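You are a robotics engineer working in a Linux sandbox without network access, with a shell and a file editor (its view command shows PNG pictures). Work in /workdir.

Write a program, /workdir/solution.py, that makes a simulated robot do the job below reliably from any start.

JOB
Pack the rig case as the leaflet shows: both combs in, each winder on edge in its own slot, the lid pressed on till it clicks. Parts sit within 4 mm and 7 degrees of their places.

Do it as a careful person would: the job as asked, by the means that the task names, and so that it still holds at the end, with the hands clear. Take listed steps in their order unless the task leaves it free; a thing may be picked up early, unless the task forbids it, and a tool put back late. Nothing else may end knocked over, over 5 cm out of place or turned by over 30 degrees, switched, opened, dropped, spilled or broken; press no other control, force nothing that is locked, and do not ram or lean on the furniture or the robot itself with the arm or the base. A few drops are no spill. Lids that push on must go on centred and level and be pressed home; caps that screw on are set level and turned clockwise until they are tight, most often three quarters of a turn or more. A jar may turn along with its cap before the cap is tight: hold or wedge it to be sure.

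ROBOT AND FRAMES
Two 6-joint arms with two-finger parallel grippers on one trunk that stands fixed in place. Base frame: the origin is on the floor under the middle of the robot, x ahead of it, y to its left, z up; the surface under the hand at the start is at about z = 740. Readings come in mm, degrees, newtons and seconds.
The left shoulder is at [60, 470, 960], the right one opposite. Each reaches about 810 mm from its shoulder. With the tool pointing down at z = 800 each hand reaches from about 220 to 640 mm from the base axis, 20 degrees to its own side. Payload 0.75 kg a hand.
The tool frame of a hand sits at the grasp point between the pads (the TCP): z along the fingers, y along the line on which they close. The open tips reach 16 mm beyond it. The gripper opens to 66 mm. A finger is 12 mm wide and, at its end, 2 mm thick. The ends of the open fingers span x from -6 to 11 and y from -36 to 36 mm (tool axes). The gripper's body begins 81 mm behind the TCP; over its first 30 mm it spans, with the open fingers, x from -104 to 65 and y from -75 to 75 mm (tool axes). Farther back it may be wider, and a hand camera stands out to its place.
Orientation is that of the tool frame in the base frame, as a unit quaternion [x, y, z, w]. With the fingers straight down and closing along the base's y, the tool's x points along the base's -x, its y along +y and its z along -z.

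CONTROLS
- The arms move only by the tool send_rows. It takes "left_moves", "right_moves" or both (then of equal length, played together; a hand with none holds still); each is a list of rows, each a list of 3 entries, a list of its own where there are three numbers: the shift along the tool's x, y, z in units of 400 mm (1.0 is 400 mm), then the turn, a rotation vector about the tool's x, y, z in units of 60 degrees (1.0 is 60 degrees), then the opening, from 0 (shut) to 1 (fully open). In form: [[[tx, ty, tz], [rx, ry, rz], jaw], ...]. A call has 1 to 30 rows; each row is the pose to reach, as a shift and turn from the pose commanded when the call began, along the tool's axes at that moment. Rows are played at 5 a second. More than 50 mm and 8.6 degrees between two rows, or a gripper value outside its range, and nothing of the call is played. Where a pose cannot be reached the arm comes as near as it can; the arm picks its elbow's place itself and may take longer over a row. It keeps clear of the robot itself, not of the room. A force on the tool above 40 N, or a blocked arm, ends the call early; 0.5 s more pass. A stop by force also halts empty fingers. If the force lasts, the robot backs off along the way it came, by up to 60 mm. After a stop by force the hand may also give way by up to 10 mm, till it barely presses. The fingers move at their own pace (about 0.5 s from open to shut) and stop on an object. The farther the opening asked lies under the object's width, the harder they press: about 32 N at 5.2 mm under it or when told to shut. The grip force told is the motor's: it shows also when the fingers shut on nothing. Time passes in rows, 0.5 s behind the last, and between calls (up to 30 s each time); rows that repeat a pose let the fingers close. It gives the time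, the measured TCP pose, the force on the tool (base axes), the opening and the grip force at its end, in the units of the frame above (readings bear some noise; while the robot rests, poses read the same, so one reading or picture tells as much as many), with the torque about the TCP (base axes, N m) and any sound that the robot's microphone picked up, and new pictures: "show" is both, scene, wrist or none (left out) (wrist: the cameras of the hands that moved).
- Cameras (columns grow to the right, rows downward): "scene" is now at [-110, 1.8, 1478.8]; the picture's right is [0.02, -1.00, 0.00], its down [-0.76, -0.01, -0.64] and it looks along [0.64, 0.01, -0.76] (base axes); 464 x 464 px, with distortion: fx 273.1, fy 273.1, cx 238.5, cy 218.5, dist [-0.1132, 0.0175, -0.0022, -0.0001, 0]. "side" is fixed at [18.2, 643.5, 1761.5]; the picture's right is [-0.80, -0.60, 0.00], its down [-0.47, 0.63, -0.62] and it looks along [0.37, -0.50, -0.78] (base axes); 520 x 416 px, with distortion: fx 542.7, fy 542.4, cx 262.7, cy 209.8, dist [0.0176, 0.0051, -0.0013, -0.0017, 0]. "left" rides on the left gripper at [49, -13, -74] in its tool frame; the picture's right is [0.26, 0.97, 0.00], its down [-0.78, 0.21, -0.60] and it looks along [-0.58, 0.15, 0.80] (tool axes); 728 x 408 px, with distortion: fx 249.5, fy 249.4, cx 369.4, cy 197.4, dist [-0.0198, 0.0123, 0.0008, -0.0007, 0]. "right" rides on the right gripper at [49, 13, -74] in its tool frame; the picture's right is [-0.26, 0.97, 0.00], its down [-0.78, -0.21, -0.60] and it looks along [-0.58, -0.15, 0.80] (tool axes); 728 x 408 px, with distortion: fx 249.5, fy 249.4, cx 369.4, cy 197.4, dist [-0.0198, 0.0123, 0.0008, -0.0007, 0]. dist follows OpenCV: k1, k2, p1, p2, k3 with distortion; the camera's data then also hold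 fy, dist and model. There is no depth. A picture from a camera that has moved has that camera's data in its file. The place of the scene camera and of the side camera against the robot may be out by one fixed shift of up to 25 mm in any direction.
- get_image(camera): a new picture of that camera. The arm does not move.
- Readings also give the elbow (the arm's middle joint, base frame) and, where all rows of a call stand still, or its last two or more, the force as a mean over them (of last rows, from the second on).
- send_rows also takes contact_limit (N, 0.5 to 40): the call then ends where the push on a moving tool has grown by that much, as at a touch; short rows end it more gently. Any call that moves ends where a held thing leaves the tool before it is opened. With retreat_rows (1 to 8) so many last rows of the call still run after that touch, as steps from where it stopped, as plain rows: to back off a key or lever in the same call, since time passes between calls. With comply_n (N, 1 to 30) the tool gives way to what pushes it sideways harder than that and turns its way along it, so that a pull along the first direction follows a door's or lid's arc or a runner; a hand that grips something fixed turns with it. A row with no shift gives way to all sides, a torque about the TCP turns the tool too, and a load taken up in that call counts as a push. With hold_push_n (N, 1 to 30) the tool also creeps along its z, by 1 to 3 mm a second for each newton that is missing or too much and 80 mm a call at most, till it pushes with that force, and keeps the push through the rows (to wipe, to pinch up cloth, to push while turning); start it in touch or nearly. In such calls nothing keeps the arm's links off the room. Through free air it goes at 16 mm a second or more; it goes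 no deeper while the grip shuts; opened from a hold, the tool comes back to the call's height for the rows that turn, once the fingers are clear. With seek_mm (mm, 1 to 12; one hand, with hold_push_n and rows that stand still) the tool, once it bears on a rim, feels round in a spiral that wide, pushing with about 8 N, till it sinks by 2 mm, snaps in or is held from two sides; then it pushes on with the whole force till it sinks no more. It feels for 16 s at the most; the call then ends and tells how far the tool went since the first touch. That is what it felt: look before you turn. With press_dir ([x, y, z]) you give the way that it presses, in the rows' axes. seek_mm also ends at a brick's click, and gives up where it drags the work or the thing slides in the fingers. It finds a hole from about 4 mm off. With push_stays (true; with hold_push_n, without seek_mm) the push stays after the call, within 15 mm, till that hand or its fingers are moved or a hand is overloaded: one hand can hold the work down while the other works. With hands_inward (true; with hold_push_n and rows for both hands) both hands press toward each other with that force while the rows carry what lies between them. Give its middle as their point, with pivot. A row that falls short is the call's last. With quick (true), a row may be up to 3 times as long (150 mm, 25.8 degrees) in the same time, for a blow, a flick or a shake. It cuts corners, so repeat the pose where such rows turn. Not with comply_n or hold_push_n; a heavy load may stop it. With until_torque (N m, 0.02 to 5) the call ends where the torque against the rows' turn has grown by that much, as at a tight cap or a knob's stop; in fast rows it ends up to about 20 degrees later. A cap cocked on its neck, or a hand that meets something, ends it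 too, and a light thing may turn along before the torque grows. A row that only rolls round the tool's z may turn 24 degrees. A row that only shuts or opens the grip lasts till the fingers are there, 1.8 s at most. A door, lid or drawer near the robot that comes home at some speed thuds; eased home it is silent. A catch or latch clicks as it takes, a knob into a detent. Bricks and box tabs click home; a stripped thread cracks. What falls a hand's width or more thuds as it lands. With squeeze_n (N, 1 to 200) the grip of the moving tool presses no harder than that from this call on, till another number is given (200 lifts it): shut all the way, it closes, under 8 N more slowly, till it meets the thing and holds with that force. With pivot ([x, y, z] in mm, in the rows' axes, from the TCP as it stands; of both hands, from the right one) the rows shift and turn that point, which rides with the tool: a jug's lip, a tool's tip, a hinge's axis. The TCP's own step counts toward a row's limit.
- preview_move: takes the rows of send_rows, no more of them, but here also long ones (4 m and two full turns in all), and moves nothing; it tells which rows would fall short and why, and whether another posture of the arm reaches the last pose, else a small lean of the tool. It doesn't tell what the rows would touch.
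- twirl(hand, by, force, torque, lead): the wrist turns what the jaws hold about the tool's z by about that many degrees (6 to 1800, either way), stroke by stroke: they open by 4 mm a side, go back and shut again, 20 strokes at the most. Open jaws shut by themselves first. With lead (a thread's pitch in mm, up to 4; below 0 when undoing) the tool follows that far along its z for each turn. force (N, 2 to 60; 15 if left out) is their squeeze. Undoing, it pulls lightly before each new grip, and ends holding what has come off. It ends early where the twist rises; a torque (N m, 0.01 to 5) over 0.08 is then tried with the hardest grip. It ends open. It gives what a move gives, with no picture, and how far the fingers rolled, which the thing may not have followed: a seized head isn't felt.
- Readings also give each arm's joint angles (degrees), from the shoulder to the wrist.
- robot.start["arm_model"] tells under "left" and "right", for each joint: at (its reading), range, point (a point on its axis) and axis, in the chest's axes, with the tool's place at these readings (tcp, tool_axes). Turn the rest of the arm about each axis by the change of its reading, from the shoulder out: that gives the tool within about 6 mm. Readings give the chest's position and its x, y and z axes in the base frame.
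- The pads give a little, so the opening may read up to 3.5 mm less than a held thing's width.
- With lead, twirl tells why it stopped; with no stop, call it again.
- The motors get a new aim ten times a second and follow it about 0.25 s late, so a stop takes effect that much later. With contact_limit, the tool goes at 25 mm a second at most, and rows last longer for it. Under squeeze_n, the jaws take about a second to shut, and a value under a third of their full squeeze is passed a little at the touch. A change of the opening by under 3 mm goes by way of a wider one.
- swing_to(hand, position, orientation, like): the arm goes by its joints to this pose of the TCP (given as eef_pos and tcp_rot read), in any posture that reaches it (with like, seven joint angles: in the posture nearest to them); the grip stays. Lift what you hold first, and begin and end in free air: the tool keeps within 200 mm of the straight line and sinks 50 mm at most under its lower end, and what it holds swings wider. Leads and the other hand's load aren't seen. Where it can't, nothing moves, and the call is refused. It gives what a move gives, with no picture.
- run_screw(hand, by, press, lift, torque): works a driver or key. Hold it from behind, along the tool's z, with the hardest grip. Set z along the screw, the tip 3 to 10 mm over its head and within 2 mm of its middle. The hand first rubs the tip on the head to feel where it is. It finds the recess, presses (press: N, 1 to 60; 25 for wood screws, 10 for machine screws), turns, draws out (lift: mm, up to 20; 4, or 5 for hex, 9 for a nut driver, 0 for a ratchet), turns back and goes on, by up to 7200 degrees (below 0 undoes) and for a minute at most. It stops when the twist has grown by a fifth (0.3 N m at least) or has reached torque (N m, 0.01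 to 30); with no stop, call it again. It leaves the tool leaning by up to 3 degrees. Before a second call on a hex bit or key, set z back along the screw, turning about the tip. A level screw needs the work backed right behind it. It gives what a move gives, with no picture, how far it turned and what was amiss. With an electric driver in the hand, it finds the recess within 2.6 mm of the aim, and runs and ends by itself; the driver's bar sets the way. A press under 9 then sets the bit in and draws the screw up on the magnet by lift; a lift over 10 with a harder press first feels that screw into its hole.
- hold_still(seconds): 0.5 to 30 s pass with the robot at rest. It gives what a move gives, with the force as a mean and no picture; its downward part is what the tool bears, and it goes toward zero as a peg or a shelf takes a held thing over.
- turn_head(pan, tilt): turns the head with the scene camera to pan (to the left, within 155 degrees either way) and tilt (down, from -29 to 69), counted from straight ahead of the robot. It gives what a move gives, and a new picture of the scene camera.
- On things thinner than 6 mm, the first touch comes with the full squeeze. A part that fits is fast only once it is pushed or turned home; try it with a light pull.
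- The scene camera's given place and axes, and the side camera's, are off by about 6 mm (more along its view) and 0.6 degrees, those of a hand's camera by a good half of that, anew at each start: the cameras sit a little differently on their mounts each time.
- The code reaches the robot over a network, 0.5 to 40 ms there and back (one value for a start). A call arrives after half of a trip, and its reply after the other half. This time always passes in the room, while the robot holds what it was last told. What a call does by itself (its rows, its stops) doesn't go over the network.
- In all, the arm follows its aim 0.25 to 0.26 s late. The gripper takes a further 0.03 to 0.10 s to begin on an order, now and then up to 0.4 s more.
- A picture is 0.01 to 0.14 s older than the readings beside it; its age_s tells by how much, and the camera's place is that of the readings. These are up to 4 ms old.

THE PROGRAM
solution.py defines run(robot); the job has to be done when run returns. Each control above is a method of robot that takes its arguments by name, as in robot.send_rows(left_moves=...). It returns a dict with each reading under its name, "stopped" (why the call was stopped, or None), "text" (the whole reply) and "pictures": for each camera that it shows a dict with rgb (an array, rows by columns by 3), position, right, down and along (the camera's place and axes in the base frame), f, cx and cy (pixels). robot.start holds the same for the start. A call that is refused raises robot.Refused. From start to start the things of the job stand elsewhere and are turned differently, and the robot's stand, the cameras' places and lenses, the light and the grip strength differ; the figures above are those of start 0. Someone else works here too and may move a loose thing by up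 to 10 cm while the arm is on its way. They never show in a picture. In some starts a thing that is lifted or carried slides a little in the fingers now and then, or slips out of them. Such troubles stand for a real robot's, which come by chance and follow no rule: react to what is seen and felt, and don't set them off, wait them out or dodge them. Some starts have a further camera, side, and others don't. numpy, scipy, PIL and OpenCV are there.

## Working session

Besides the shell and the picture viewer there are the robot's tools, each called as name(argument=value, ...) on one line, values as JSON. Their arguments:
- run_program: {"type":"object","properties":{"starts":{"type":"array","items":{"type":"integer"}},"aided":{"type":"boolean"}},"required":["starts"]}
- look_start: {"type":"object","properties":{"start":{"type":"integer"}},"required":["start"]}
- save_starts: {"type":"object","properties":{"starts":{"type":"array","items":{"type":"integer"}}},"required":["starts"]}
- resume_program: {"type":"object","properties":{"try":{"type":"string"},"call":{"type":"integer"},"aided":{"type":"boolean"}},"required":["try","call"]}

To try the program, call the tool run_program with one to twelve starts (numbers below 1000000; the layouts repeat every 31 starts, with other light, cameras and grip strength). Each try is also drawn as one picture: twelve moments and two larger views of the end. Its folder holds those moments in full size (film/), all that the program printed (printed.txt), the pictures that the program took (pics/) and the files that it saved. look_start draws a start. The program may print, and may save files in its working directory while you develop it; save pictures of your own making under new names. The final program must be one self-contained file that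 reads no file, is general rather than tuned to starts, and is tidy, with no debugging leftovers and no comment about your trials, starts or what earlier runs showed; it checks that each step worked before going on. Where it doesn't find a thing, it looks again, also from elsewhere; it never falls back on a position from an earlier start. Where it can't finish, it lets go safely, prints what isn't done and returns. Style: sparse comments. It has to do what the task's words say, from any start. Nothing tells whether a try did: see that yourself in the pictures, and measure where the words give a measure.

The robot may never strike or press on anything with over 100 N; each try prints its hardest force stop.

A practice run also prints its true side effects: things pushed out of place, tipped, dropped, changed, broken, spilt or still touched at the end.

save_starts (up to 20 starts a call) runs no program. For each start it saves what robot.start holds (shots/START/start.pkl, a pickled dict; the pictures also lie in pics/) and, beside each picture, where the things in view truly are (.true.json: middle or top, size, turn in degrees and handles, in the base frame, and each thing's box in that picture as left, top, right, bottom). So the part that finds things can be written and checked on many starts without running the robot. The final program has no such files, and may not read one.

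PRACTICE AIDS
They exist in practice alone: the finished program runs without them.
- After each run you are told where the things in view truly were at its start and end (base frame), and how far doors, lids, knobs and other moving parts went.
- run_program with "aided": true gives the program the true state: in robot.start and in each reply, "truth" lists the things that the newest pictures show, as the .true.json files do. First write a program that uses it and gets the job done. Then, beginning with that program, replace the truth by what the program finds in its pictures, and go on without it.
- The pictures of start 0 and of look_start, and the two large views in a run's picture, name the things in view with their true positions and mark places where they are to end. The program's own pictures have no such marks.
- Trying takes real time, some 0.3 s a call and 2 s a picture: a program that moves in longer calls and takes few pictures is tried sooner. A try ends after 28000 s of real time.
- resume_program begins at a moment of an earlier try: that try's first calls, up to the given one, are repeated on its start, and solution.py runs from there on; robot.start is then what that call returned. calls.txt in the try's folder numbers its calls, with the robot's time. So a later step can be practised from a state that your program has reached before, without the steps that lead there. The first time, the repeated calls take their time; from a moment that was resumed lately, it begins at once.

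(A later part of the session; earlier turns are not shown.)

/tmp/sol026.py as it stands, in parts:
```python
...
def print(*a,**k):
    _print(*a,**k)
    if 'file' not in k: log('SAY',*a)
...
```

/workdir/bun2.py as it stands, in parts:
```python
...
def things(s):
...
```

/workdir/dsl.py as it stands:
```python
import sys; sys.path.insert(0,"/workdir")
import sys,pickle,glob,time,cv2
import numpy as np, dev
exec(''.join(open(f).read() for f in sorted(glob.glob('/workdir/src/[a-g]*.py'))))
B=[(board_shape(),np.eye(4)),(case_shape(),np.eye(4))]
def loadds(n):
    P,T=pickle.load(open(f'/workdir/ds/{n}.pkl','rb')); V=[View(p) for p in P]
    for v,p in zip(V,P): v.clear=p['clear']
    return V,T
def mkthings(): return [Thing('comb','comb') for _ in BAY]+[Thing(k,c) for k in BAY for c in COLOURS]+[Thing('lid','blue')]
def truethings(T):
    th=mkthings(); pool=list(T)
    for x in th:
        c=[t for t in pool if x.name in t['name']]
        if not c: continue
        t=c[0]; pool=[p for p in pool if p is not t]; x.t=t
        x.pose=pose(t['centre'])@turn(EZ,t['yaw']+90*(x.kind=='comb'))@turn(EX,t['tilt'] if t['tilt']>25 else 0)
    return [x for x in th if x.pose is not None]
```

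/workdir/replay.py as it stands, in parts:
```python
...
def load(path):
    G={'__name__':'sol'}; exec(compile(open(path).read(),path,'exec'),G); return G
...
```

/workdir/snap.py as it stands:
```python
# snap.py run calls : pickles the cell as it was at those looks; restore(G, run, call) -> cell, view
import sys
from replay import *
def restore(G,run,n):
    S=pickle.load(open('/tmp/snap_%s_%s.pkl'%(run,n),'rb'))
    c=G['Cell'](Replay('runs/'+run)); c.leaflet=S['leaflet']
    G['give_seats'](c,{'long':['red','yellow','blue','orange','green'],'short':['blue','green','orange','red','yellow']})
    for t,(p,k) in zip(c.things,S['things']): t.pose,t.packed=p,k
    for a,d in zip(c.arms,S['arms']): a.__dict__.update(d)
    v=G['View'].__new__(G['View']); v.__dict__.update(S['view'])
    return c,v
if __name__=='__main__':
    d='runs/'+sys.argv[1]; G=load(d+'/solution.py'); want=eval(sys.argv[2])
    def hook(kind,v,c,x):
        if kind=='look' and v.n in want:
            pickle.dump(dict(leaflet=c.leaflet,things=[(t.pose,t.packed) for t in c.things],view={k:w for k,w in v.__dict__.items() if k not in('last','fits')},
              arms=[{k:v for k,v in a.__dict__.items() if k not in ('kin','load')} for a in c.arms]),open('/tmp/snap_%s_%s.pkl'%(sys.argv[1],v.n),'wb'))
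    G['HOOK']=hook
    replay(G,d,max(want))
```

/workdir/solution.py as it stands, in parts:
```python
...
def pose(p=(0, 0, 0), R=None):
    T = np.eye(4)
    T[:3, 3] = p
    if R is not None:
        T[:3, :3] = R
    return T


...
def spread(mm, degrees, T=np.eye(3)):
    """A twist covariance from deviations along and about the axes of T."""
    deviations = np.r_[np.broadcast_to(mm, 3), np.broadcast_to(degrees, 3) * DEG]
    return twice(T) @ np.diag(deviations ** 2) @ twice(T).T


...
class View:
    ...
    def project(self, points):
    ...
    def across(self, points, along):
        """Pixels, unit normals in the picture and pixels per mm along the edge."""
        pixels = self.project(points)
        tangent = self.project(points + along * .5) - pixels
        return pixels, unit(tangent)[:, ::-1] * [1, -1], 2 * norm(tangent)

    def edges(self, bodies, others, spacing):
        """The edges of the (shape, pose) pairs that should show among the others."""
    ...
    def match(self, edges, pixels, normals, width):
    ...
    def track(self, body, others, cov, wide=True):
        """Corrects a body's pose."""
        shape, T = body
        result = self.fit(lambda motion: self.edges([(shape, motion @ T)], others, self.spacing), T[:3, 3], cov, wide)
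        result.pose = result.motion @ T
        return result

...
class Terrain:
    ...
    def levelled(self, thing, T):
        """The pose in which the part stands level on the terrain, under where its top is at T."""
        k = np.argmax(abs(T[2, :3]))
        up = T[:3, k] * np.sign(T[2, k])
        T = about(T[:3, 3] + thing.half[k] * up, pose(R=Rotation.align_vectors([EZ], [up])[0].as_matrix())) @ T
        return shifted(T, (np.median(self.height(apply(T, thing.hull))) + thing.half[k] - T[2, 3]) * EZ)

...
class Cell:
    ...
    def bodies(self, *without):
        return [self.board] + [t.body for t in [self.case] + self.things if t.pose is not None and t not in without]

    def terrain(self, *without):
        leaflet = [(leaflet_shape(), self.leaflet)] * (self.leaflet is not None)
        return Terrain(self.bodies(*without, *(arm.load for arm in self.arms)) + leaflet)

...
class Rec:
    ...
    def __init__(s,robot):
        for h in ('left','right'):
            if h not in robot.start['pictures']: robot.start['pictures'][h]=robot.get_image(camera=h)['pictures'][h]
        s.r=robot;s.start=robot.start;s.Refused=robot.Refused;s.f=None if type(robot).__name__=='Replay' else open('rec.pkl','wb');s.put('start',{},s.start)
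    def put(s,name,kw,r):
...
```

```bash
cd /workdir && export OMP_NUM_THREADS=1 && python3 - <<'E'
import json,glob
for s in (2,12402,12433,12464):
    for f in glob.glob(f'shots/{s}/pics/*.true.json'):
        J=json.load(open(f)); J=J if isinstance(J,list) else J.get('things',J)
        for t in J:
            if 'short blue' in t['name'] or 'board' in t['name']: print(s,f[-22:],{k:v for k,v in t.items() if k!='box'})
E
cat ov.py | head -30; cat see.py | head -30
```

```text
2 ics/000_side.true.json {'name': 'short blue winder', 'centre': [670.0, 196.0, 751.0], 'size': [83.0, 10.0, 30.0], 'yaw': -116.0, 'tilt': 101, 'foot_top_z': [740.0, 763.0]}
2 ics/000_side.true.json {'name': 'case kit board', 'centre': [482.0, -155.0, 750.0], 'size': [780.0, 320.0, 20.0], 'yaw': -90.0, 'tilt': 0, 'foot_top_z': [740.0, 760.0]}
2 cs/000_scene.true.json {'name': 'short blue winder', 'centre': [670.0, 196.0, 751.0], 'size': [83.0, 10.0, 30.0], 'yaw': -116.0, 'tilt': 101, 'foot_top_z': [740.0, 763.0]}
2 cs/000_scene.true.json {'name': 'case kit board', 'centre': [482.0, -155.0, 750.0], 'size': [780.0, 320.0, 20.0], 'yaw': -90.0, 'tilt': 0, 'foot_top_z': [740.0, 760.0]}
2 cs/000_right.true.json {'name': 'short blue winder', 'centre': [670.0, 196.0, 751.0], 'size': [83.0, 10.0, 30.0], 'yaw': -116.0, 'tilt': 101, 'foot_top_z': [740.0, 763.0]}
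2 cs/000_right.true.json {'name': 'case kit board', 'centre': [482.0, -155.0, 750.0], 'size': [780.0, 320.0, 20.0], 'yaw': -90.0, 'tilt': 0, 'foot_top_z': [740.0, 760.0]}
2 ics/000_left.true.json {'name': 'short blue winder', 'centre': [670.0, 196.0, 751.0], 'size': [83.0, 10.0, 30.0], 'yaw': -116.0, 'tilt': 101, 'foot_top_z': [740.0, 763.0]}
2 ics/000_left.true.json {'name': 'case kit board', 'centre': [482.0, -155.0, 750.0], 'size': [780.0, 320.0, 20.0], 'yaw': -90.0, 'tilt': 0, 'foot_top_z': [740.0, 760.0]}
12402 ics/000_side.true.json {'name': 'short blue winder', 'centre': [670.0, 196.0, 751.0], 'size': [83.0, 10.0, 30.0], 'yaw': -116.0, 'tilt': 101, 'foot_top_z': [740.0, 763.0]}
12402 ics/000_side.true.json {'name': 'case kit board', 'centre': [482.0, -155.0, 750.0], 'size': [780.0, 320.0, 20.0], 'yaw': -90.0, 'tilt': 0, 'foot_top_z': [740.0, 760.0]}
12402 cs/000_scene.true.json {'name': 'short blue winder', 'centre': [670.0, 196.0, 751.0], 'size': [83.0, 10.0, 30.0], 'yaw': -116.0, 'tilt': 101, 'foot_top_z': [740.0, 763.0]}
12402 cs/000_scene.true.json {'name': 'case kit board', 'centre': [482.0, -155.0, 750.0], 'size': [780.0, 320.0, 20.0], 'yaw': -90.0, 'tilt': 0, 'foot_top_z': [740.0, 760.0]}
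12402 cs/000_right.true.json {'name': 'short blue winder', 'centre': [670.0, 196.0, 751.0], 'size': [83.0, 10.0, 30.0], 'yaw': -116.0, 'tilt': 101, 'foot_top_z': [740.0, 763.0]}
12402 cs/000_right.true.json {'name': 'case kit board', 'centre': [482.0, -155.0, 750.0], 'size': [780.0, 320.0, 20.0], 'yaw': -90.0, 'tilt': 0, 'foot_top_z': [740.0, 760.0]}
12402 ics/000_left.true.json {'name': 'short blue winder', 'centre': [670.0, 196.0, 751.0], 'size': [83.0, 10.0, 30.0], 'yaw': -116.0, 'tilt': 101, 'foot_top_z': [740.0, 763.0]}
12402 ics/000_left.true.json {'name': 'case kit board', 'centre': [482.0, -155.0, 750.0], 'size': [780.0, 320.0, 20.0], 'yaw': -90.0, 'tilt': 0, 'foot_top_z': [740.0, 760.0]}
12433 ics/000_side.true.json {'name': 'short blue winder', 'centre': [670.0, 196.0, 751.0], 'size': [83.0, 10.0, 30.0], 'yaw': -116.0, 'tilt': 101, 'foot_top_z': [740.0, 763.0]}
12433 ics/000_side.true.json {'name': 'case kit board', 'centre': [482.0, -155.0, 750.0], 'size': [780.0, 320.0, 20.0], 'yaw': -90.0, 'tilt': 0, 'foot_top_z': [740.0, 760.0]}
12433 cs/000_scene.true.json {'name': 'short blue winder', 'centre': [670.0, 196.0, 751.0], 'size': [83.0, 10.0, 30.0], 'yaw': -116.0, 'tilt': 101, 'foot_top_z': [740.0, 763.0]}
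12433 cs/000_scene.true.json {'name': 'case kit board', 'centre': [482.0, -155.0, 750.0], 'size': [780.0, 320.0, 20.0], 'yaw': -90.0, 'tilt': 0, 'foot_top_z': [740.0, 760.0]}
12433 cs/000_right.true.json {'name': 'short blue winder', 'centre': [670.0, 196.0, 751.0], 'size': [83.0, 10.0, 30.0], 'yaw': -116.0, 'tilt': 101, 'foot_top_z': [740.0, 763.0]}
12433 cs/000_right.true.json {'name': 'case kit board', 'centre': [482.0, -155.0, 750.0], 'size': [780.0, 320.0, 20.0], 'yaw': -90.0, 'tilt': 0, 'foot_top_z': [740.0, 760.0]}
12433 ics/000_left.true.json {'name': 'short blue winder', 'centre': [670.0, 196.0, 751.0], 'size': [83.0, 10.0, 30.0], 'yaw': -116.0, 'tilt': 101, 'foot_top_z': [740.0, 763.0]}
12433 ics/000_left.true.json {'name': 'case kit board', 'centre': [482.0, -155.0, 750.0], 'size': [780.0, 320.0, 20.0], 'yaw': -90.0, 'tilt': 0, 'foot_top_z': [740.0, 760.0]}
12464 ics/000_side.true.json {'name': 'short blue winder', 'centre': [670.0, 196.0, 751.0], 'size': [83.0, 10.0, 30.0], 'yaw': -116.0, 'tilt': 101, 'foot_top_z': [740.0, 763.0]}
12464 ics/000_side.true.json {'name': 'case kit board', 'centre': [482.0, -155.0, 750.0], 'size': [780.0, 320.0, 20.0], 'yaw': -90.0, 'tilt': 0, 'foot_top_z': [740.0, 760.0]}
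12464 cs/000_scene.true.json {'name': 'short blue winder', 'centre': [670.0, 196.0, 751.0], 'size': [83.0, 10.0, 30.0], 'yaw': -116.0, 'tilt': 101, 'foot_top_z': [740.0, 763.0]}
12464 cs/000_scene.true.json {'name': 'case kit board', 'centre': [482.0, -155.0, 750.0], 'size': [780.0, 320.0, 20.0], 'yaw': -90.0, 'tilt': 0, 'foot_top_z': [740.0, 760.0]}
12464 cs/000_right.true.json {'name': 'short blue winder', 'centre': [670.0, 196.0, 751.0], 'size': [83.0, 10.0, 30.0], 'yaw': -116.0, 'tilt': 101, 'foot_top_z': [740.0, 763.0]}
12464 cs/000_right.true.json {'name': 'case kit board', 'centre': [482.0, -155.0, 750.0], 'size': [780.0, 320.0, 20.0], 'yaw': -90.0, 'tilt': 0, 'foot_top_z': [740.0, 760.0]}
12464 ics/000_left.true.json {'name': 'short blue winder', 'centre': [670.0, 196.0, 751.0], 'size': [83.0, 10.0, 30.0], 'yaw': -116.0, 'tilt': 101, 'foot_top_z': [740.0, 763.0]}
12464 ics/000_left.true.json {'name': 'case kit board', 'centre': [482.0, -155.0, 750.0], 'size': [780.0, 320.0, 20.0], 'yaw': -90.0, 'tilt': 0, 'foot_top_z': [740.0, 760.0]}
import sys,glob,json,cv2,numpy as np
import importlib.util
sp=importlib.util.spec_from_file_location('S',sys.argv[3] if len(sys.argv)>3 else 'solution.py'); S=importlib.util.module_from_spec(sp); sp.loader.exec_module(S)
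d=glob.glob('runs/'+sys.argv[1])[0]; ims=[]
for n in eval(sys.argv[2]):
    f=glob.glob('%s/pics/%03d_*.png'%(d,n))[0]; p=json.load(open(f[:-3]+'json')); p['rgb']=cv2.imread(f)[...,::-1]
    v=S.View(p); m=S.colour_masks(v.features); m1=S.colour_masks(v.features,1)
    im=p['rgb'][...,::-1].copy(); o=(im*.25).astype(np.uint8)
    for c in m:
        o[m1[c]]=np.array(S.PAINTS[c][::-1])*.5
    for c in m:
        o[m[c]]=S.PAINTS[c][::-1]
    if im.shape[1]!=728: im,o=[cv2.resize(a[140:270,120:352],(728,408))[::-1,::-1] for a in (im,o)]
    ims.append(np.hstack([im[::-1,::-1],o[::-1,::-1]]))
    print(n,'wb',(S.features(cv2.GaussianBlur(v.rgb,(0,0),.7))-v.features)[5,5])
cv2.imwrite('v/a.png',np.vstack(ims))
# see.py run_dir calls [solution] [mode] : draws fits at those calls
import sys
from replay import *
import numpy as np, dev
d=glob.glob('runs/'+sys.argv[1])[0]; want=eval(sys.argv[2]); sol=sys.argv[3] if len(sys.argv)>3 and sys.argv[3]!='-' else d+'/solution.py'
zoom=len(sys.argv)>4
G=load(sol); V={}; G['Arm'].astray=(lambda *a:False) if sol=='solution.py' else G['Arm'].astray
def hook(kind,v,cell,x):
    if getattr(v,'n',None) in want:
        V.setdefault(v.n,[v,[]])
        e=v.edges([x.body] if kind=='follow' and x.pose is not None else [cell.board,cell.case.body],cell.bodies(x) if kind=='follow' else cell.bodies()[2:],5)
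        V[v.n][1].append((e.points,(255,255,0) if kind=='look' else (0,255,255)))
G['HOOK']=hook
replay(G,d,max(want))
ims=[]
for n in want:
    v,e=V[n]
    im=dev.draw(v,e,2)[300:816,364:1092].copy() if zoom else dev.draw(v,e,1)
    cv2.putText(im,str(n),(5,20),0,.7,(0,255,0),2); ims.append(im)
dev.grid(ims,min(2,len(ims)),'v/a.png')
```

```bash
cd /workdir && export OMP_NUM_THREADS=1 && cat > /tmp/tp3.py <<'E'
import sys; sys.path.insert(0,'/workdir')
from snap import *
import numpy as np
G=load('solution.py'); globals().update({k:v for k,v in G.items() if k not in ('print','load','run','__name__')})
c,v=restore(G,'037_start12433',411); T0=c.things[11].pose
ims=[]
for n in (411,413,417):
    c,v=restore(G,'037_start12433',n); t=c.things[11]; t.pose=T0
    row=[]
    for T in (T0,c.terrain(t).levelled(t,T0)):
        f=v.track((t.shape,T),c.bodies(t),spread([4,4,2],[2.5,2.5,4]))
        print(n,f.matched,round(f.share,2),f.pose[:3,3].round(1),f.pose[:3,1].round(2))
        e=v.edges([(t.shape,f.pose)],c.bodies(t),4); px,nr,_=v.across(e.points,e.along); off,st,sh=v.match(e,px,nr,1.2)
        ctr=v.project(T0[:3,3]); R=130 if n==417 else 90; s=440/(2*R)
        M=np.array([[s,0,220-s*ctr[0]],[0,s,220-s*ctr[1]]]); im=cv2.warpAffine(v.rgb[...,::-1].astype(np.uint8),M,(440,440),flags=cv2.INTER_CUBIC); raw=im.copy()
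        for p,o,k in zip(px,off,st):
            cv2.circle(im,tuple((M@np.r_[p,1]).astype(int)),2,(0,255,0) if k>0 and abs(o)<1.3 else (0,255,255) if k>0 else (0,0,255),-1)
        row.append(im)
    ims.append(np.hstack([raw]+row))
cv2.imwrite('v/a.png',np.vstack(ims))
E
python3 /tmp/tp3.py
```

```text
411 60 0.61 [163.6 351.2  -1. ] [ 0.17 -0.    0.99]
411 71 0.74 [163.5 350.9  -4.7] [-0.01 -0.    1.  ]
413 103 0.69 [164.  351.3  -0.9] [ 0.18 -0.    0.98]
413 78 0.7 [163.8 350.3  -3.5] [-0.01  0.02  1.  ]
417 202 0.94 [164.  350.9  -0.7] [ 0.19 -0.01  0.98]
417 76 0.47 [163.6 349.7  -2.9] [-0.    0.03  1.  ]
```

View /workdir/v/a.png

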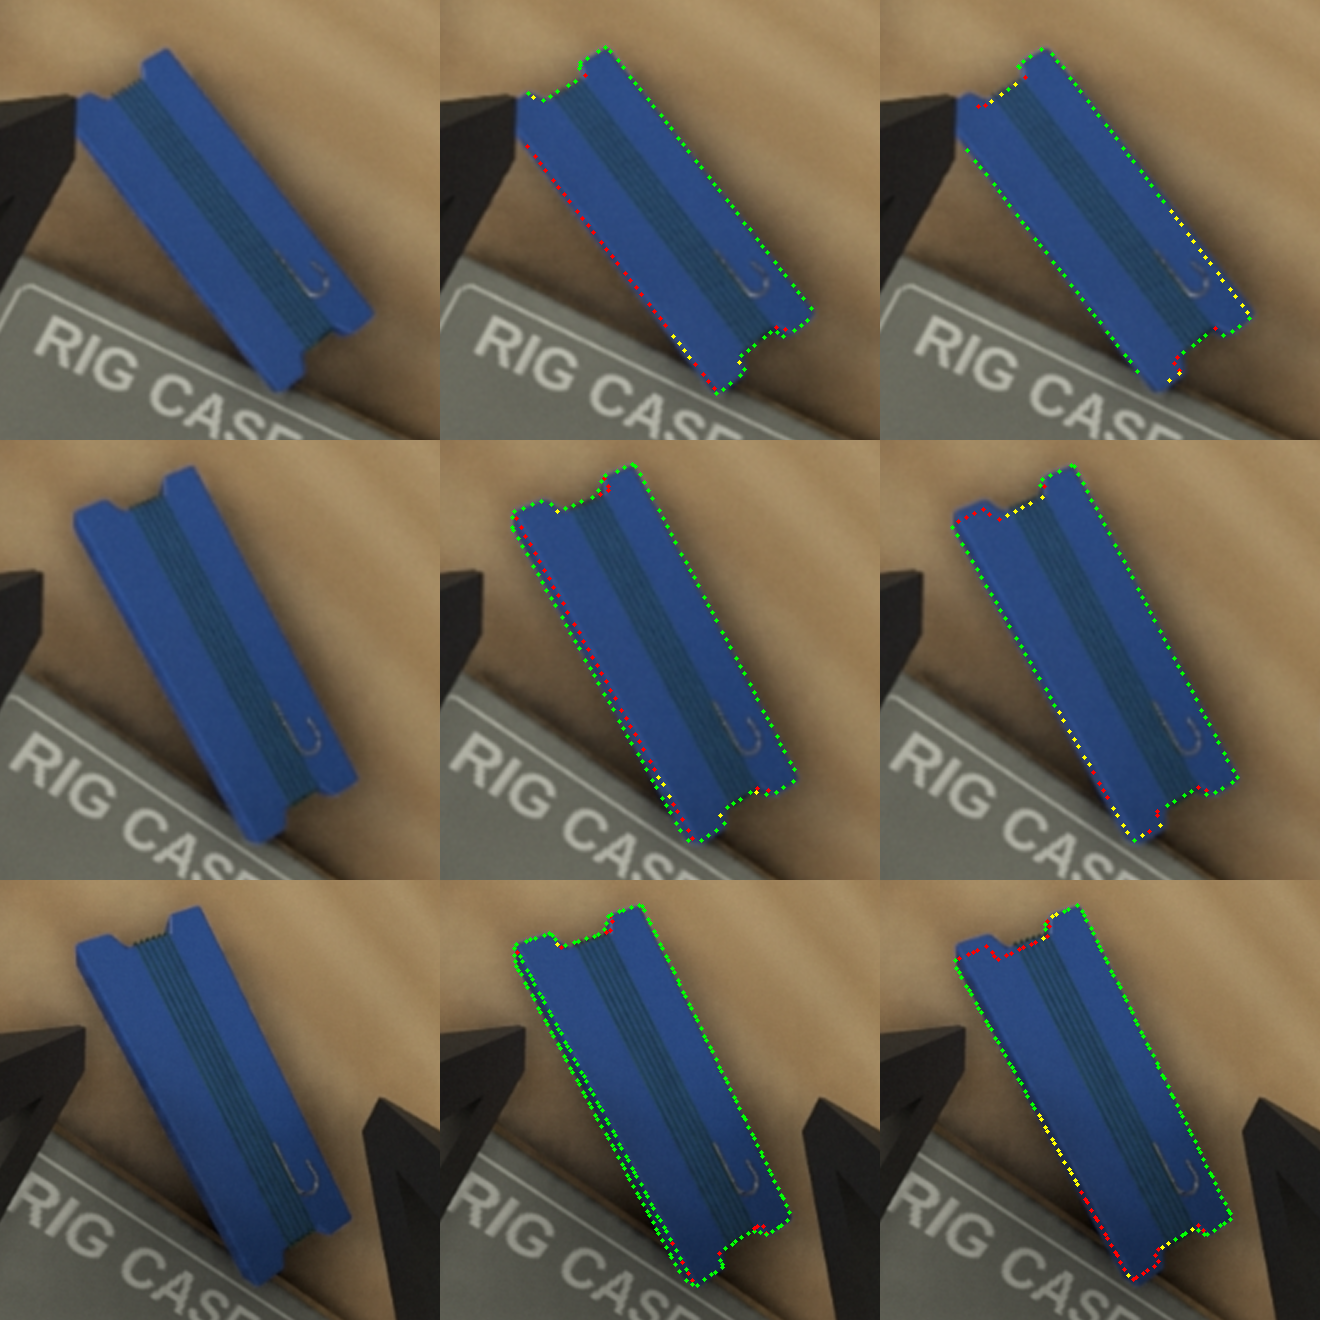

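```bash
cd /workdir; for f in mkfol.py tfol.py tfol2.py tconf2.py mkheld.py thp.py; do echo "### $f"; cat $f; done; ls -la ds /tmp/*.pkl | head -40
```

```text
### mkfol.py
import sys,pickle
from replay import *
import numpy as np
out=[]
def pk(v): return dict(rgb=v.rgb.astype(np.uint8),f=v.focal[0],fy=v.focal[1],cx=v.centre[0],cy=v.centre[1],dist=v.dist,position=v.pose[:3,3],right=v.pose[:3,0],down=v.pose[:3,1],along=v.pose[:3,2],clear=v.clear)
for d in sys.argv[1:]:
    G=load(d+'/solution.py'); last=[None]
    def hook(kind,v,cell,x):
        if kind=='look': last[0]=(v,x)
        elif x in cell.things:
            v0,arm=last[0]
            out.append((d[5:],v0.n,pk(v0),cell.things.index(x),[q.pose for q in cell.things],arm.tool,arm.load is x,v.last.matched,v.last.share,[(t['name'],np.array(t['centre'])-G['Rec'].origin) for t in G['Rec'].truth]))
    G['HOOK']=hook; replay(G,d)
pickle.dump(out,open('ds/follow.pkl','wb'))
### tfol.py
exec(open('/workdir/tf.py').read().split("if __name__")[0])
tr=View.track; FF=[]
def t2(v,*a,**k): FF.append(tr(v,*a,**k)); return FF[-1]
View.track=t2
class A: pass
for d,n,p,i,poses,tool,held,m,sh,truth in pickle.load(open('ds/follow.pkl','rb')):
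    v=View(p); c=FC(); [v.hide(apply(tool,h)) for h in finger_hulls(29 if i<2 else 8.8)]; v.clear=v.clear if held else p['clear']
    for t,P in zip(c.things,poses): t.pose=P
    x=c.things[i]; P=x.pose; FF.clear()
    if x.kind=='lid': continue
    sl=v.slide(x,P,c.bodies(x)) if x.winder else ([0],0)
    if held:
        a=A(); a.tool=tool; a.load=x; x.pose=nudged(P,twice(tool)@np.r_[2,0,-1,0,.04,0])
        try: c.follow_load(a,v); ok=True
        except Setback: ok=False
    else: ok=c.follow(v,x,spread(2,2))
    e=lambda T:min([T[:3,3]-q for nm,q in truth if x.name in nm] or [np.zeros(3)],key=norm).round(1)
    if held or not ok or sl[1]>4 or abs(sl[0][0])>1: print(d[-2:],n,x.name[:9],held,ok,'%d %.2f -> %d %.2f'%(m,sh,FF[-1].matched,FF[-1].share),e(P),e(x.pose),'rot %.1f'%apart(P,x.pose)[1],'slide',sl[0][0],sl[1])
### tfol2.py
exec(open('/workdir/tf.py').read().split("if __name")[0])
ims={}
for d,n,p,i,poses,tool,held,m,sh,truth in pickle.load(open('ds/follow.pkl','rb')):
    if d[-2:]+':%d'%n not in sys.argv[1:]: continue
    v=View(p); c=FC(); [v.hide(apply(tool,h)) for h in finger_hulls(29 if i<2 else 8.8)]; v.clear=v.clear if held else p['clear']
    for t,P in zip(c.things,poses): t.pose=P
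    x=c.things[i]; f=v.track(x.body,c.bodies(x),spread(1,1)); e=f.edges
    ims[d,n]=dev.draw(v,[(e.points[f.good],(0,255,0)),(e.points[~f.good],(255,0,0))],2,.7)[:,480:1000]
dev.grid(ims.values(),len(ims),'v/a.png')
### tconf2.py
exec(open('/workdir/tf.py').read().split("if __name__")[0])
exec(open('/workdir/src/j_run.py').read())
def note(s): S.append(' '.join(s.split()[-2:]))
for f in sys.argv[1:]:
  for d,n,p,i,poses,case,truth in pickle.load(open(f'ds/rel{f}.pkl','rb')):
    v=View(p); v.clear=p['clear']; c=FC(); c.combs=c.things[:2]; c.winders=c.things[2:12]; c.case.pose=case; give_seats(c,ORD)
    for t,P in zip(c.things,poses): t.pose=P
    x=c.things[i]
    if apart(x.pose,x.home)[0]>20: continue
    e=lambda T:min([T[:3,3]-q for nm,q in truth if x.name in nm] or [np.zeros(3)],key=norm).round(1)
    S.clear(); P=x.pose; ok=c.confirm(v,x); Q=x.pose; seat=x.seat; neg=[]
    for M in (pose(-12*EZ),pose(-6*EZ),about(15*EX,turn(EY,-10)),about(-15*EX,turn(EY,10))):
        x.seat=seat@M; neg.append(int(c.confirm(v,x)))
    print(d[-2:],n,x.name[:9],ok,S,neg,e(P),e(Q))
### mkheld.py
# mkheld.py runs... : pickles every follow / follow_load / confirm with its inputs
import sys,pickle
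from replay import *
import numpy as np
def pk(v): return dict(png=cv2.imencode('.png',v.rgb.astype(np.uint8))[1],f=v.focal[0],fy=v.focal[1],cx=v.centre[0],cy=v.centre[1],dist=v.dist,position=v.pose[:3,3].copy(),right=v.pose[:3,0].copy(),down=v.pose[:3,1].copy(),along=v.pose[:3,2].copy(),clear=cv2.imencode('.png',v.clear)[1])
for d in sys.argv[1:]:
    out=[]; G=load(d+'/solution.py'); C=G['Cell']; depth=[0]; pics={}
    def rec(kind,cell,v,x,extra):
        if v.n not in pics: pics[v.n]=pk(v)
        tr=[(np.array(t['centre'])-G['Rec'].origin,t['yaw'],t['tilt']) for t in G['Rec'].truth if x.name in t['name']]
        return dict(run=d[5:],n=v.n,kind=kind,pic=pics[v.n],i=cell.things.index(x),case=cell.case.pose,things=[(q.pose,q.packed,q.seat) for q in cell.things],truth=tr,**extra)
    fl,fo,co=C.follow_load,C.follow,C.confirm
    def follow_load(cell,arm,v,rivals=()):
        e=rec('load',cell,v,arm.load,dict(tool=arm.tool,rivals=rivals,width=arm.width)); out.append(e); depth[0]=1; e['after']=None
        try: fl(cell,arm,v,*([rivals] if len(rivals) else [])); e['after']=arm.load.pose
        finally: depth[0]=0
    def follow(cell,v,x,cov,*a,**k):
        if depth[0] or x is cell.case or x.packed: return fo(cell,v,x,cov,*a,**k)
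        e=rec('free',cell,v,x,dict(cov=cov,args=a)); out.append(e); r=fo(cell,v,x,cov,*a,**k); e['after']=x.pose if r else None; return r
    def confirm(cell,v,x):
        e=rec('confirm',cell,v,x,{}); out.append(e); r=co(cell,v,x); e['after']=x.pose if r else None; return r
    C.follow_load,C.follow,C.confirm=follow_load,follow,confirm
    replay(G,d)
    pickle.dump(out,open('ds/h_%s.pkl'%d[5:],'wb')); print(d,len(out),flush=True)
### thp.py
exec(open('/workdir/th.py').read().split("if __name__")[0])
np.set_printoptions(precision=2,suppress=True,linewidth=160)
D=collections.defaultdict(list); last=None; J=[]
for e in load_all():
    if e['kind']!='load' or not 2<=e['i']<12 or e['width']>15:
        last=None if e['kind']!='load' else last; continue
    c,v,x=setup(e); tool=e['tool']; e0=err(e,x.pose,x)
    first=last is None; 
    if e0 is None: continue
    if first or norm(e0-last)>0: J.append((e['run'],e['n'],first,e0,last))
    last=err(e,e['after'],x) if e['after'] is not None else None
    if norm(e0[:3])>1.5 or abs(e0[3])>1.5: continue
    L=lever(x.pose[:3,3]-apply(tool,PAD))
    f=v.track(x.body,c.bodies(x),L@spread([.6,.6,.3],[.5,.3,1],tool)@L.T)
    if f.share<.8: continue
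    G=inv(tool)@f.pose; nrm=G[:3,1]*np.sign(G[1,1]); d=(G[:3,3]-PAD)@nrm
    side='L' if (inv(tool)@v.pose)[1,3]<0 else 'R'
    D[e['run'],side].append([d,nrm[0]/DEG,nrm[2]/DEG,e['width']])
for k,a in D.items():
    a=np.array(a); print(k,len(a),a.mean(0),a.std(0))
for r,n,first,e0,l in J:
    if l is None: l=np.zeros(4)
    if abs(norm(e0[:3])-norm(l[:3]))>2 or abs(abs(e0[3])-abs(l[3]))>3: print(r,n,first,l.round(1),'->',e0.round(1))
-rw-r--r-- 1 agent agent 11891470 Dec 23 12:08 /tmp/cal_025_start6200.pkl
-rw-r--r-- 1 agent agent 11891460 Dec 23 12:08 /tmp/cal_025_start6204.pkl
-rw-r--r-- 1 agent agent 11891460 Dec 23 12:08 /tmp/cal_025_start6205.pkl
-rw-r--r-- 1 agent agent 11891460 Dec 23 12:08 /tmp/cal_025_start6207.pkl
-rw-r--r-- 1 agent agent 11891460 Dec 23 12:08 /tmp/cal_025_start6208.pkl
-rw-r--r-- 1 agent agent 11891460 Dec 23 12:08 /tmp/cal_025_start6209.pkl
-rw-r--r-- 1 agent agent 11891460 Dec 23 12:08 /tmp/cal_025_start6210.pkl
-rw-r--r-- 1 agent agent 11891460 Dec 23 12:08 /tmp/cal_025_start6211.pkl
-rw-r--r-- 1 agent agent 11891460 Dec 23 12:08 /tmp/cal_025_start6213.pkl
-rw-r--r-- 1 agent agent 11891460 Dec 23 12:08 /tmp/cal_025_start6214.pkl
-rw-r--r-- 1 agent agent 11891460 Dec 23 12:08 /tmp/cal_025_start6215.pkl
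-rw-r--r-- 1 agent agent 11891460 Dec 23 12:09 /tmp/cal_025_start6216.pkl
-rw-r--r-- 1 agent agent 11891460 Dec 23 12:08 /tmp/cal_026_start6204.pkl
-rw-r--r-- 1 agent agent 11891460 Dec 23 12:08 /tmp/cal_026_start9302.pkl
-rw-r--r-- 1 agent agent 17837058 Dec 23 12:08 /tmp/cal_026_start9303.pkl
-rw-r--r-- 1 agent agent 11891460 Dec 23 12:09 /tmp/cal_026_start9317.pkl
-rw-r--r-- 1 agent agent 11891460 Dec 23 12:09 /tmp/cal_026_start9319.pkl
-rw-r--r-- 1 agent agent 11891460 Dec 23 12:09 /tmp/cal_026_start9321.pkl
-rw-r--r-- 1 agent agent 11891460 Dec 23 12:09 /tmp/cal_026_start9322.pkl
-rw-r--r-- 1 agent agent 11891460 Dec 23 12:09 /tmp/cal_026_start9325.pkl
-rw-r--r-- 1 agent agent 11891460 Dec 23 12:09 /tmp/cal_026_start9326.pkl
-rw-r--r-- 1 agent agent 11891460 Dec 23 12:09 /tmp/cal_026_start9328.pkl
-rw-r--r-- 1 agent agent 11891460 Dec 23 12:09 /tmp/cal_026_start9329.pkl
-rw-r--r-- 1 agent agent 11891460 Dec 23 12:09 /tmp/cal_026_start9330.pkl
-rw-r--r-- 1 agent agent 11891460 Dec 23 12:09 /tmp/cal_033_start15510.pkl
-rw-r--r-- 1 agent agent 11891460 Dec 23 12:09 /tmp/cal_033_start18610.pkl
-rw-r--r-- 1 agent agent 11891460 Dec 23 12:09 /tmp/cal_033_start18611.pkl
-rw-r--r-- 1 agent agent 11891460 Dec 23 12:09 /tmp/cal_033_start18612.pkl
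-rw-r--r-- 1 agent agent 11891460 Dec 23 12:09 /tmp/cal_033_start18613.pkl
-rw-r--r-- 1 agent agent 11891460 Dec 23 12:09 /tmp/cal_033_start18614.pkl
-rw-r--r-- 1 agent agent 11891460 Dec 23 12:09 /tmp/cal_033_start18615.pkl
-rw-r--r-- 1 agent agent 17837058 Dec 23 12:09 /tmp/cal_033_start18616.pkl
-rw-r--r-- 1 agent agent 11891460 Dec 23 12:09 /tmp/cal_033_start18617.pkl
-rw-r--r-- 1 agent agent 11891460 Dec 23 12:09 /tmp/cal_033_start21710.pkl
-rw-r--r-- 1 agent agent 11891460 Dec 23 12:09 /tmp/cal_033_start24810.pkl
-rw-r--r-- 1 agent agent 11891460 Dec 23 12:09 /tmp/cal_033_start27910.pkl
-rw-r--r-- 1 agent agent    12149 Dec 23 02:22 /tmp/snap_014_start26_40.pkl
-rw-r--r-- 1 agent agent    13110 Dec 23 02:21 /tmp/snap_014_start2_505.pkl
-rw-r--r-- 1 agent agent    12874 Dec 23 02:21 /tmp/snap_014_start3_418.pkl
-rw-r--r-- 1 agent agent  7439097 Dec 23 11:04 /tmp/snap_032_start18610_125.pkl
```

```bash
cd /workdir && cat th.py; cat tf.py | head -30; cat tlev.py; ls -la ds | head -60; df -h . /tmp | tail -2
```

```text
# th.py kind part(0/1) [perturb]: follow tests on recorded pictures with the current src
import glob,sys,pickle,os
exec(''.join(open(f).read() for f in sorted(glob.glob(os.environ.get('SRC','/workdir/src')+'/*.py'))))
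cv2.setNumThreads(1)
PP=eval(os.environ.get('PP','0'))
def note(*a): pass
class FC(Cell):
    def __init__(s):
        class R: start=pickle.load(open('/workdir/shots/0/start.pkl','rb'))
        Cell.__init__(s,R)
CELL=FC()
def setup(e):
    c=CELL; p=dict(e['pic']); p['rgb']=cv2.imdecode(p['png'],1); v=View(p); v.clear=cv2.imdecode(p['clear'],0)
    c.case.pose=e['case']
    for t,(P,pk,seat) in zip(c.things,e['things']):
        t.pose,t.packed,t.seat=P,pk,seat; t.base=c.combs[t.kind=='short'] if t.winder else c.case
    for a in c.arms: a.load=None
    return c,v,c.things[e['i']]
def err(e,T,x):
    if T is None or not e['truth']: return None
    q,yaw,tilt=min(e['truth'],key=lambda t:norm(t[0]-T[:3,3]))
    d=T[:3,3]-q
    te=np.arccos(min(1,abs(T[2,2])))/DEG
    return np.r_[d,te-min(tilt,180-tilt)]
class A: pass
def one(e,pert=None):
    c,v,x=setup(e)
    if e['kind']=='load':
        a=A(); a.tool=e['tool']; a.side=1 if (inv(a.tool)@v.pose)[1,3]<0 else -1; a.load=x; a.width=e['width']; c.arms[0].load=x
        if pert is not None: x.pose=a.tool@about(PAD,pose(pert[:3],rot(pert[3:])))@inv(a.tool)@x.pose
        a.grip=inv(a.tool)@x.pose
        try: c.follow_load(a,v,e['rivals']); return x.pose,x
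        except Setback: return None,x
    if e['kind']=='free': return (x.pose if c.follow(v,x,e['cov'],*e['args']) else None),x
    return (x.pose if c.confirm(v,x) else None),x
def load_all(part=None):
    F=sorted(glob.glob('/workdir/ds/h_*.pkl'))
    for f in (F if part is None else F[part::2]):
        for e in pickle.load(open(f,'rb')):
            if e['run']=='015_start6' and e['n']>482: continue
            yield e
def job(a):
    kind,part,pert,sel=a; R=[]; rnd=np.random.default_rng(part)
    for k,e in enumerate(load_all(part)):
        if e['kind']!=kind or not (sel=='all' or (2<=e['i']<12 and e.get('width',0)<15)==(sel=='w')): continue
        p=None
        if pert:
            p=rnd.uniform(-1,1,6)*[2,0,2,0,pert*1.6*DEG,0]; p[:3]+=e['tool'][2,:3]*[1,0,1]*rnd.uniform(0,pert)
            if k%2: continue
        T,x=one(e,p); R.append((e['run'],e['n'],x.name,err(e,e['after'],x),err(e,T,x)))
    return R
if __name__=='__main__':
    import multiprocessing as mp
    pert=float(sys.argv[3]) if len(sys.argv)>3 else 0
    R=sum(mp.Pool(2).map(job,[(sys.argv[1],k,pert,sys.argv[2]) for k in (0,1)]),[])
    np.set_printoptions(precision=2,suppress=True,linewidth=160)
    for grp in ('winder','comb','lid'):
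        S=[r for r in R if grp in r[2]]
        if not S: continue
        for nm,k in (('old',3),('new',4)):
            E=np.array([r[k] for r in S if r[k] is not None]); E=E-np.median(E,0)*[0,0,grp=='lid',0]
            print(grp,nm,'n',len(S),'lost',len(S)-len(E),'mean',E.mean(0),'rms',np.sqrt((E**2).mean(0)),'>2.5mm',(norm(E[:,:3])>2.5).sum(),'>4mm',(norm(E[:,:3])>4).sum(),'>4deg',(abs(E[:,3])>4).sum())
    bad=[r for r in R if 'lid' not in r[2] and (r[4] is None and r[3] is not None or r[4] is not None and (norm(r[4][:3])>3 or abs(r[4][3])>5))]
    for r in bad[:int(os.environ.get('N',12))]: print(r[0],r[1],r[2][:12],None if r[3] is None else r[3].round(1),None if r[4] is None else r[4].round(1))
exec(open('/workdir/dsl.py').read())
import os
S=[]
def note(s): S.append(s.split()[-1])
class FC(Cell):
    def __init__(s):
        s.board,s.case=B[0],Thing('case','case'); s.case.pose=np.eye(4); s.things=mkthings(); s.lid=s.things[-1]; s.arms=[]
    def inspect(s,p,*a): raise Setback()
def err(x,T):
    t=x.t; yaw=np.arctan2(T[1,0],T[0,0])/DEG-t['yaw']-90*(x.kind=='comb'); tilt=np.arccos(np.clip(abs(T[2,2]) if x.winder else T[2,2],-1,1))/DEG
    return norm(T[:3,3]-t['centre']),abs((yaw+90)%180-90),abs(tilt-min(t['tilt'],180-t['tilt']))
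ORD={'long': ['red', 'yellow', 'blue', 'orange', 'green'], 'short': ['blue', 'green', 'orange', 'red', 'yellow']}
if __name__=='__main__':
  for n in sys.argv[1:]:
    V,T=loadds(n); V=V[:int(os.environ.get('NV',12))]; V[0].reach,V[0].spacing=2000,1.7; th=truethings(T); t0=time.time(); C=[Chart(v) for v in V]; c=FC()
    try: find_leaflet(c,C[0]); P=c.leaflet[1]; o=0; print('==',n,P[:3,3].round(),(rotvec(c.leaflet[1])[2]/DEG).round(),o and o==ORD,end='\n' if n[0]=='r' else ' ')
    except Setback as e: print('==',n,e)
    if n[0]=='s': continue
    for x in sorted(c.things,key=lambda t:-t.half[0]):
        S.clear(); search(c,C,x)
        print('  %s %s %s;'%(x.name.replace(' winder',''),S[:2],x.pose is not None and '%.1f %.1f %.1f'%min(err(y,x.pose) for y in th if y.name==x.name)),end='')
    print('%.1fs'%(time.time()-t0))
import sys,json
from replay import *
import numpy as np, dev
for d in sys.argv[1:]:
    G=load('solution.py'); G['Arm'].astray=lambda *a:False
    s=int(d.split('start')[1])%31; TR=dev.truth(s); org=[np.array(t['centre'])+[25,0,2] for t in TR if t['name']=='case kit board'][0]
    def err(th,T):
        c=[t for t in TR if th.name in t['name']]
        if not c: return 0,0
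        t=min(c,key=lambda t:np.linalg.norm(np.array(t['centre'])-org-T[:3,3]))
        tilt=np.degrees(np.arccos(min(1,abs(T[2,2])))); tt=min(t['tilt'],180-t['tilt'])
        return np.linalg.norm(np.array(t['centre'])-org-T[:3,3]),tilt-tt
    def hook(kind,*a):
        if kind=='level':
            th,sc,T,lv=a
            print(d,th.name.replace(' winder','').replace(' ','_'),'%.3f %.1f %.1f  %.3f %.1f %.1f'%(sc,*err(th,T),lv[0],*err(th,lv[2])),flush=True)
    G['HOOK']=hook
    def stop(*a): raise Done()
    G['work']=stop
    replay(G,d)
total 1936692
drwxr-xr-x  2 agent agent      4096 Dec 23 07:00 .
drwxr-xr-x 21 agent agent      4096 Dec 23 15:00 ..
-rw-r--r--  1 agent agent  21417835 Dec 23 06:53 c_018_start13.pkl
-rw-r--r--  1 agent agent  23796358 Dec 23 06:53 c_018_start14.pkl
-rw-r--r--  1 agent agent  20230045 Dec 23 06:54 c_018_start15.pkl
-rw-r--r--  1 agent agent  19039157 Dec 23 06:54 c_018_start17.pkl
-rw-r--r--  1 agent agent  19039157 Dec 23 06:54 c_018_start19.pkl
-rw-r--r--  1 agent agent  19039157 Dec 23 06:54 c_018_start21.pkl
-rw-r--r--  1 agent agent  21420305 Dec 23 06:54 c_018_start22.pkl
-rw-r--r--  1 agent agent  23800414 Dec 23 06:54 c_018_start30.pkl
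-rw-r--r--  1 agent agent  19039348 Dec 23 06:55 c_018_start37.pkl
-rw-r--r--  1 agent agent  19039640 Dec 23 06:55 c_019_start64.pkl
-rw-r--r--  1 agent agent  19039157 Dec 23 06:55 c_019_start65.pkl
-rw-r--r--  1 agent agent  20230045 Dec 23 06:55 c_019_start68.pkl
-rw-r--r--  1 agent agent  26175488 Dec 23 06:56 c_019_start73.pkl
-rw-r--r--  1 agent agent  29742681 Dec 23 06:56 c_019_start74.pkl
-rw-r--r--  1 agent agent  23800422 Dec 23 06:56 c_019_start80.pkl
-rw-r--r--  1 agent agent  22608871 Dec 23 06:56 c_019_start85.pkl
-rw-r--r--  1 agent agent  19039157 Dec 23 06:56 c_019_start86.pkl
-rw-r--r--  1 agent agent  21418800 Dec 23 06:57 c_019_start87.pkl
-rw-r--r--  1 agent agent  19039348 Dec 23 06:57 c_019_start88.pkl
-rw-r--r--  1 agent agent  23799314 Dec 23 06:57 c_019_start89.pkl
-rw-r--r--  1 agent agent  21417987 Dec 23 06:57 c_019_start90.pkl
-rw-r--r--  1 agent agent  21420344 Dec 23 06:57 c_020_start3100.pkl
-rw-r--r--  1 agent agent  57097783 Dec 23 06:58 c_020_start3101.pkl
-rw-r--r--  1 agent agent  22610242 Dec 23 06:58 c_020_start3102.pkl
-rw-r--r--  1 agent agent  21418039 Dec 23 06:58 c_020_start3104.pkl
-rw-r--r--  1 agent agent  20228700 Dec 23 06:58 c_020_start3105.pkl
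-rw-r--r--  1 agent agent  21418199 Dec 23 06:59 c_020_start3107.pkl
-rw-r--r--  1 agent agent  19039398 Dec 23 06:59 c_020_start3108.pkl
-rw-r--r--  1 agent agent  19039370 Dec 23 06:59 c_020_start3109.pkl
-rw-r--r--  1 agent agent  19039382 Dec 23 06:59 c_020_start3110.pkl
-rw-r--r--  1 agent agent  20228628 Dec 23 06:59 c_020_start3116.pkl
-rw-r--r--  1 agent agent  20230111 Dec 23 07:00 c_020_start3120.pkl
-rw-r--r--  1 agent agent  24987274 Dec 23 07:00 c_020_start3129.pkl
-rw-r--r--  1 agent agent 155334680 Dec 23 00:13 follow.pkl
-rw-r--r--  1 agent agent  39054570 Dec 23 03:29 h_014_start18.pkl
-rw-r--r--  1 agent agent  49103053 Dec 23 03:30 h_014_start23.pkl
-rw-r--r--  1 agent agent  47748014 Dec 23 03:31 h_014_start24.pkl
-rw-r--r--  1 agent agent  47476809 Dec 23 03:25 h_014_start26.pkl
-rw-r--r--  1 agent agent  52916078 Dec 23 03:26 h_014_start27.pkl
-rw-r--r--  1 agent agent  45714543 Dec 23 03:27 h_014_start28.pkl
-rw-r--r--  1 agent agent  45461725 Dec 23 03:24 h_015_start0.pkl
-rw-r--r--  1 agent agent  38084297 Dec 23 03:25 h_015_start1.pkl
-rw-r--r--  1 agent agent  45507935 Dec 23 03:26 h_015_start10.pkl
-rw-r--r--  1 agent agent  47848586 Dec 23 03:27 h_015_start11.pkl
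-rw-r--r--  1 agent agent  39346505 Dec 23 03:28 h_015_start33.pkl
-rw-r--r--  1 agent agent  39548557 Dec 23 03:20 h_015_start34.pkl
-rw-r--r--  1 agent agent  42159421 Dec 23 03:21 h_015_start4.pkl
-rw-r--r--  1 agent agent  42986814 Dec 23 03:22 h_015_start5.pkl
-rw-r--r--  1 agent agent  92636880 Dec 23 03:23 h_015_start6.pkl
-rw-r--r--  1 agent agent  35428392 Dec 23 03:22 h_015_start7.pkl
-rw-r--r--  1 agent agent  33331072 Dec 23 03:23 h_015_start8.pkl
-rw-r--r--  1 agent agent  44878374 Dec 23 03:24 h_015_start9.pkl
-rw-r--r--  1 agent agent  48751700 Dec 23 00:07 lid.pkl
-rw-r--r--  1 agent agent  13938867 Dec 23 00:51 r1.pkl
-rw-r--r--  1 agent agent  33818427 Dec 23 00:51 r12.pkl
-rw-r--r--  1 agent agent  11561593 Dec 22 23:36 r19.pkl
-rw-r--r--  1 agent agent  32956723 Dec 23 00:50 r20.pkl
/dev/vda        252G   15G   67G  18% /
/dev/vda        252G   15G   67G  18% /
```

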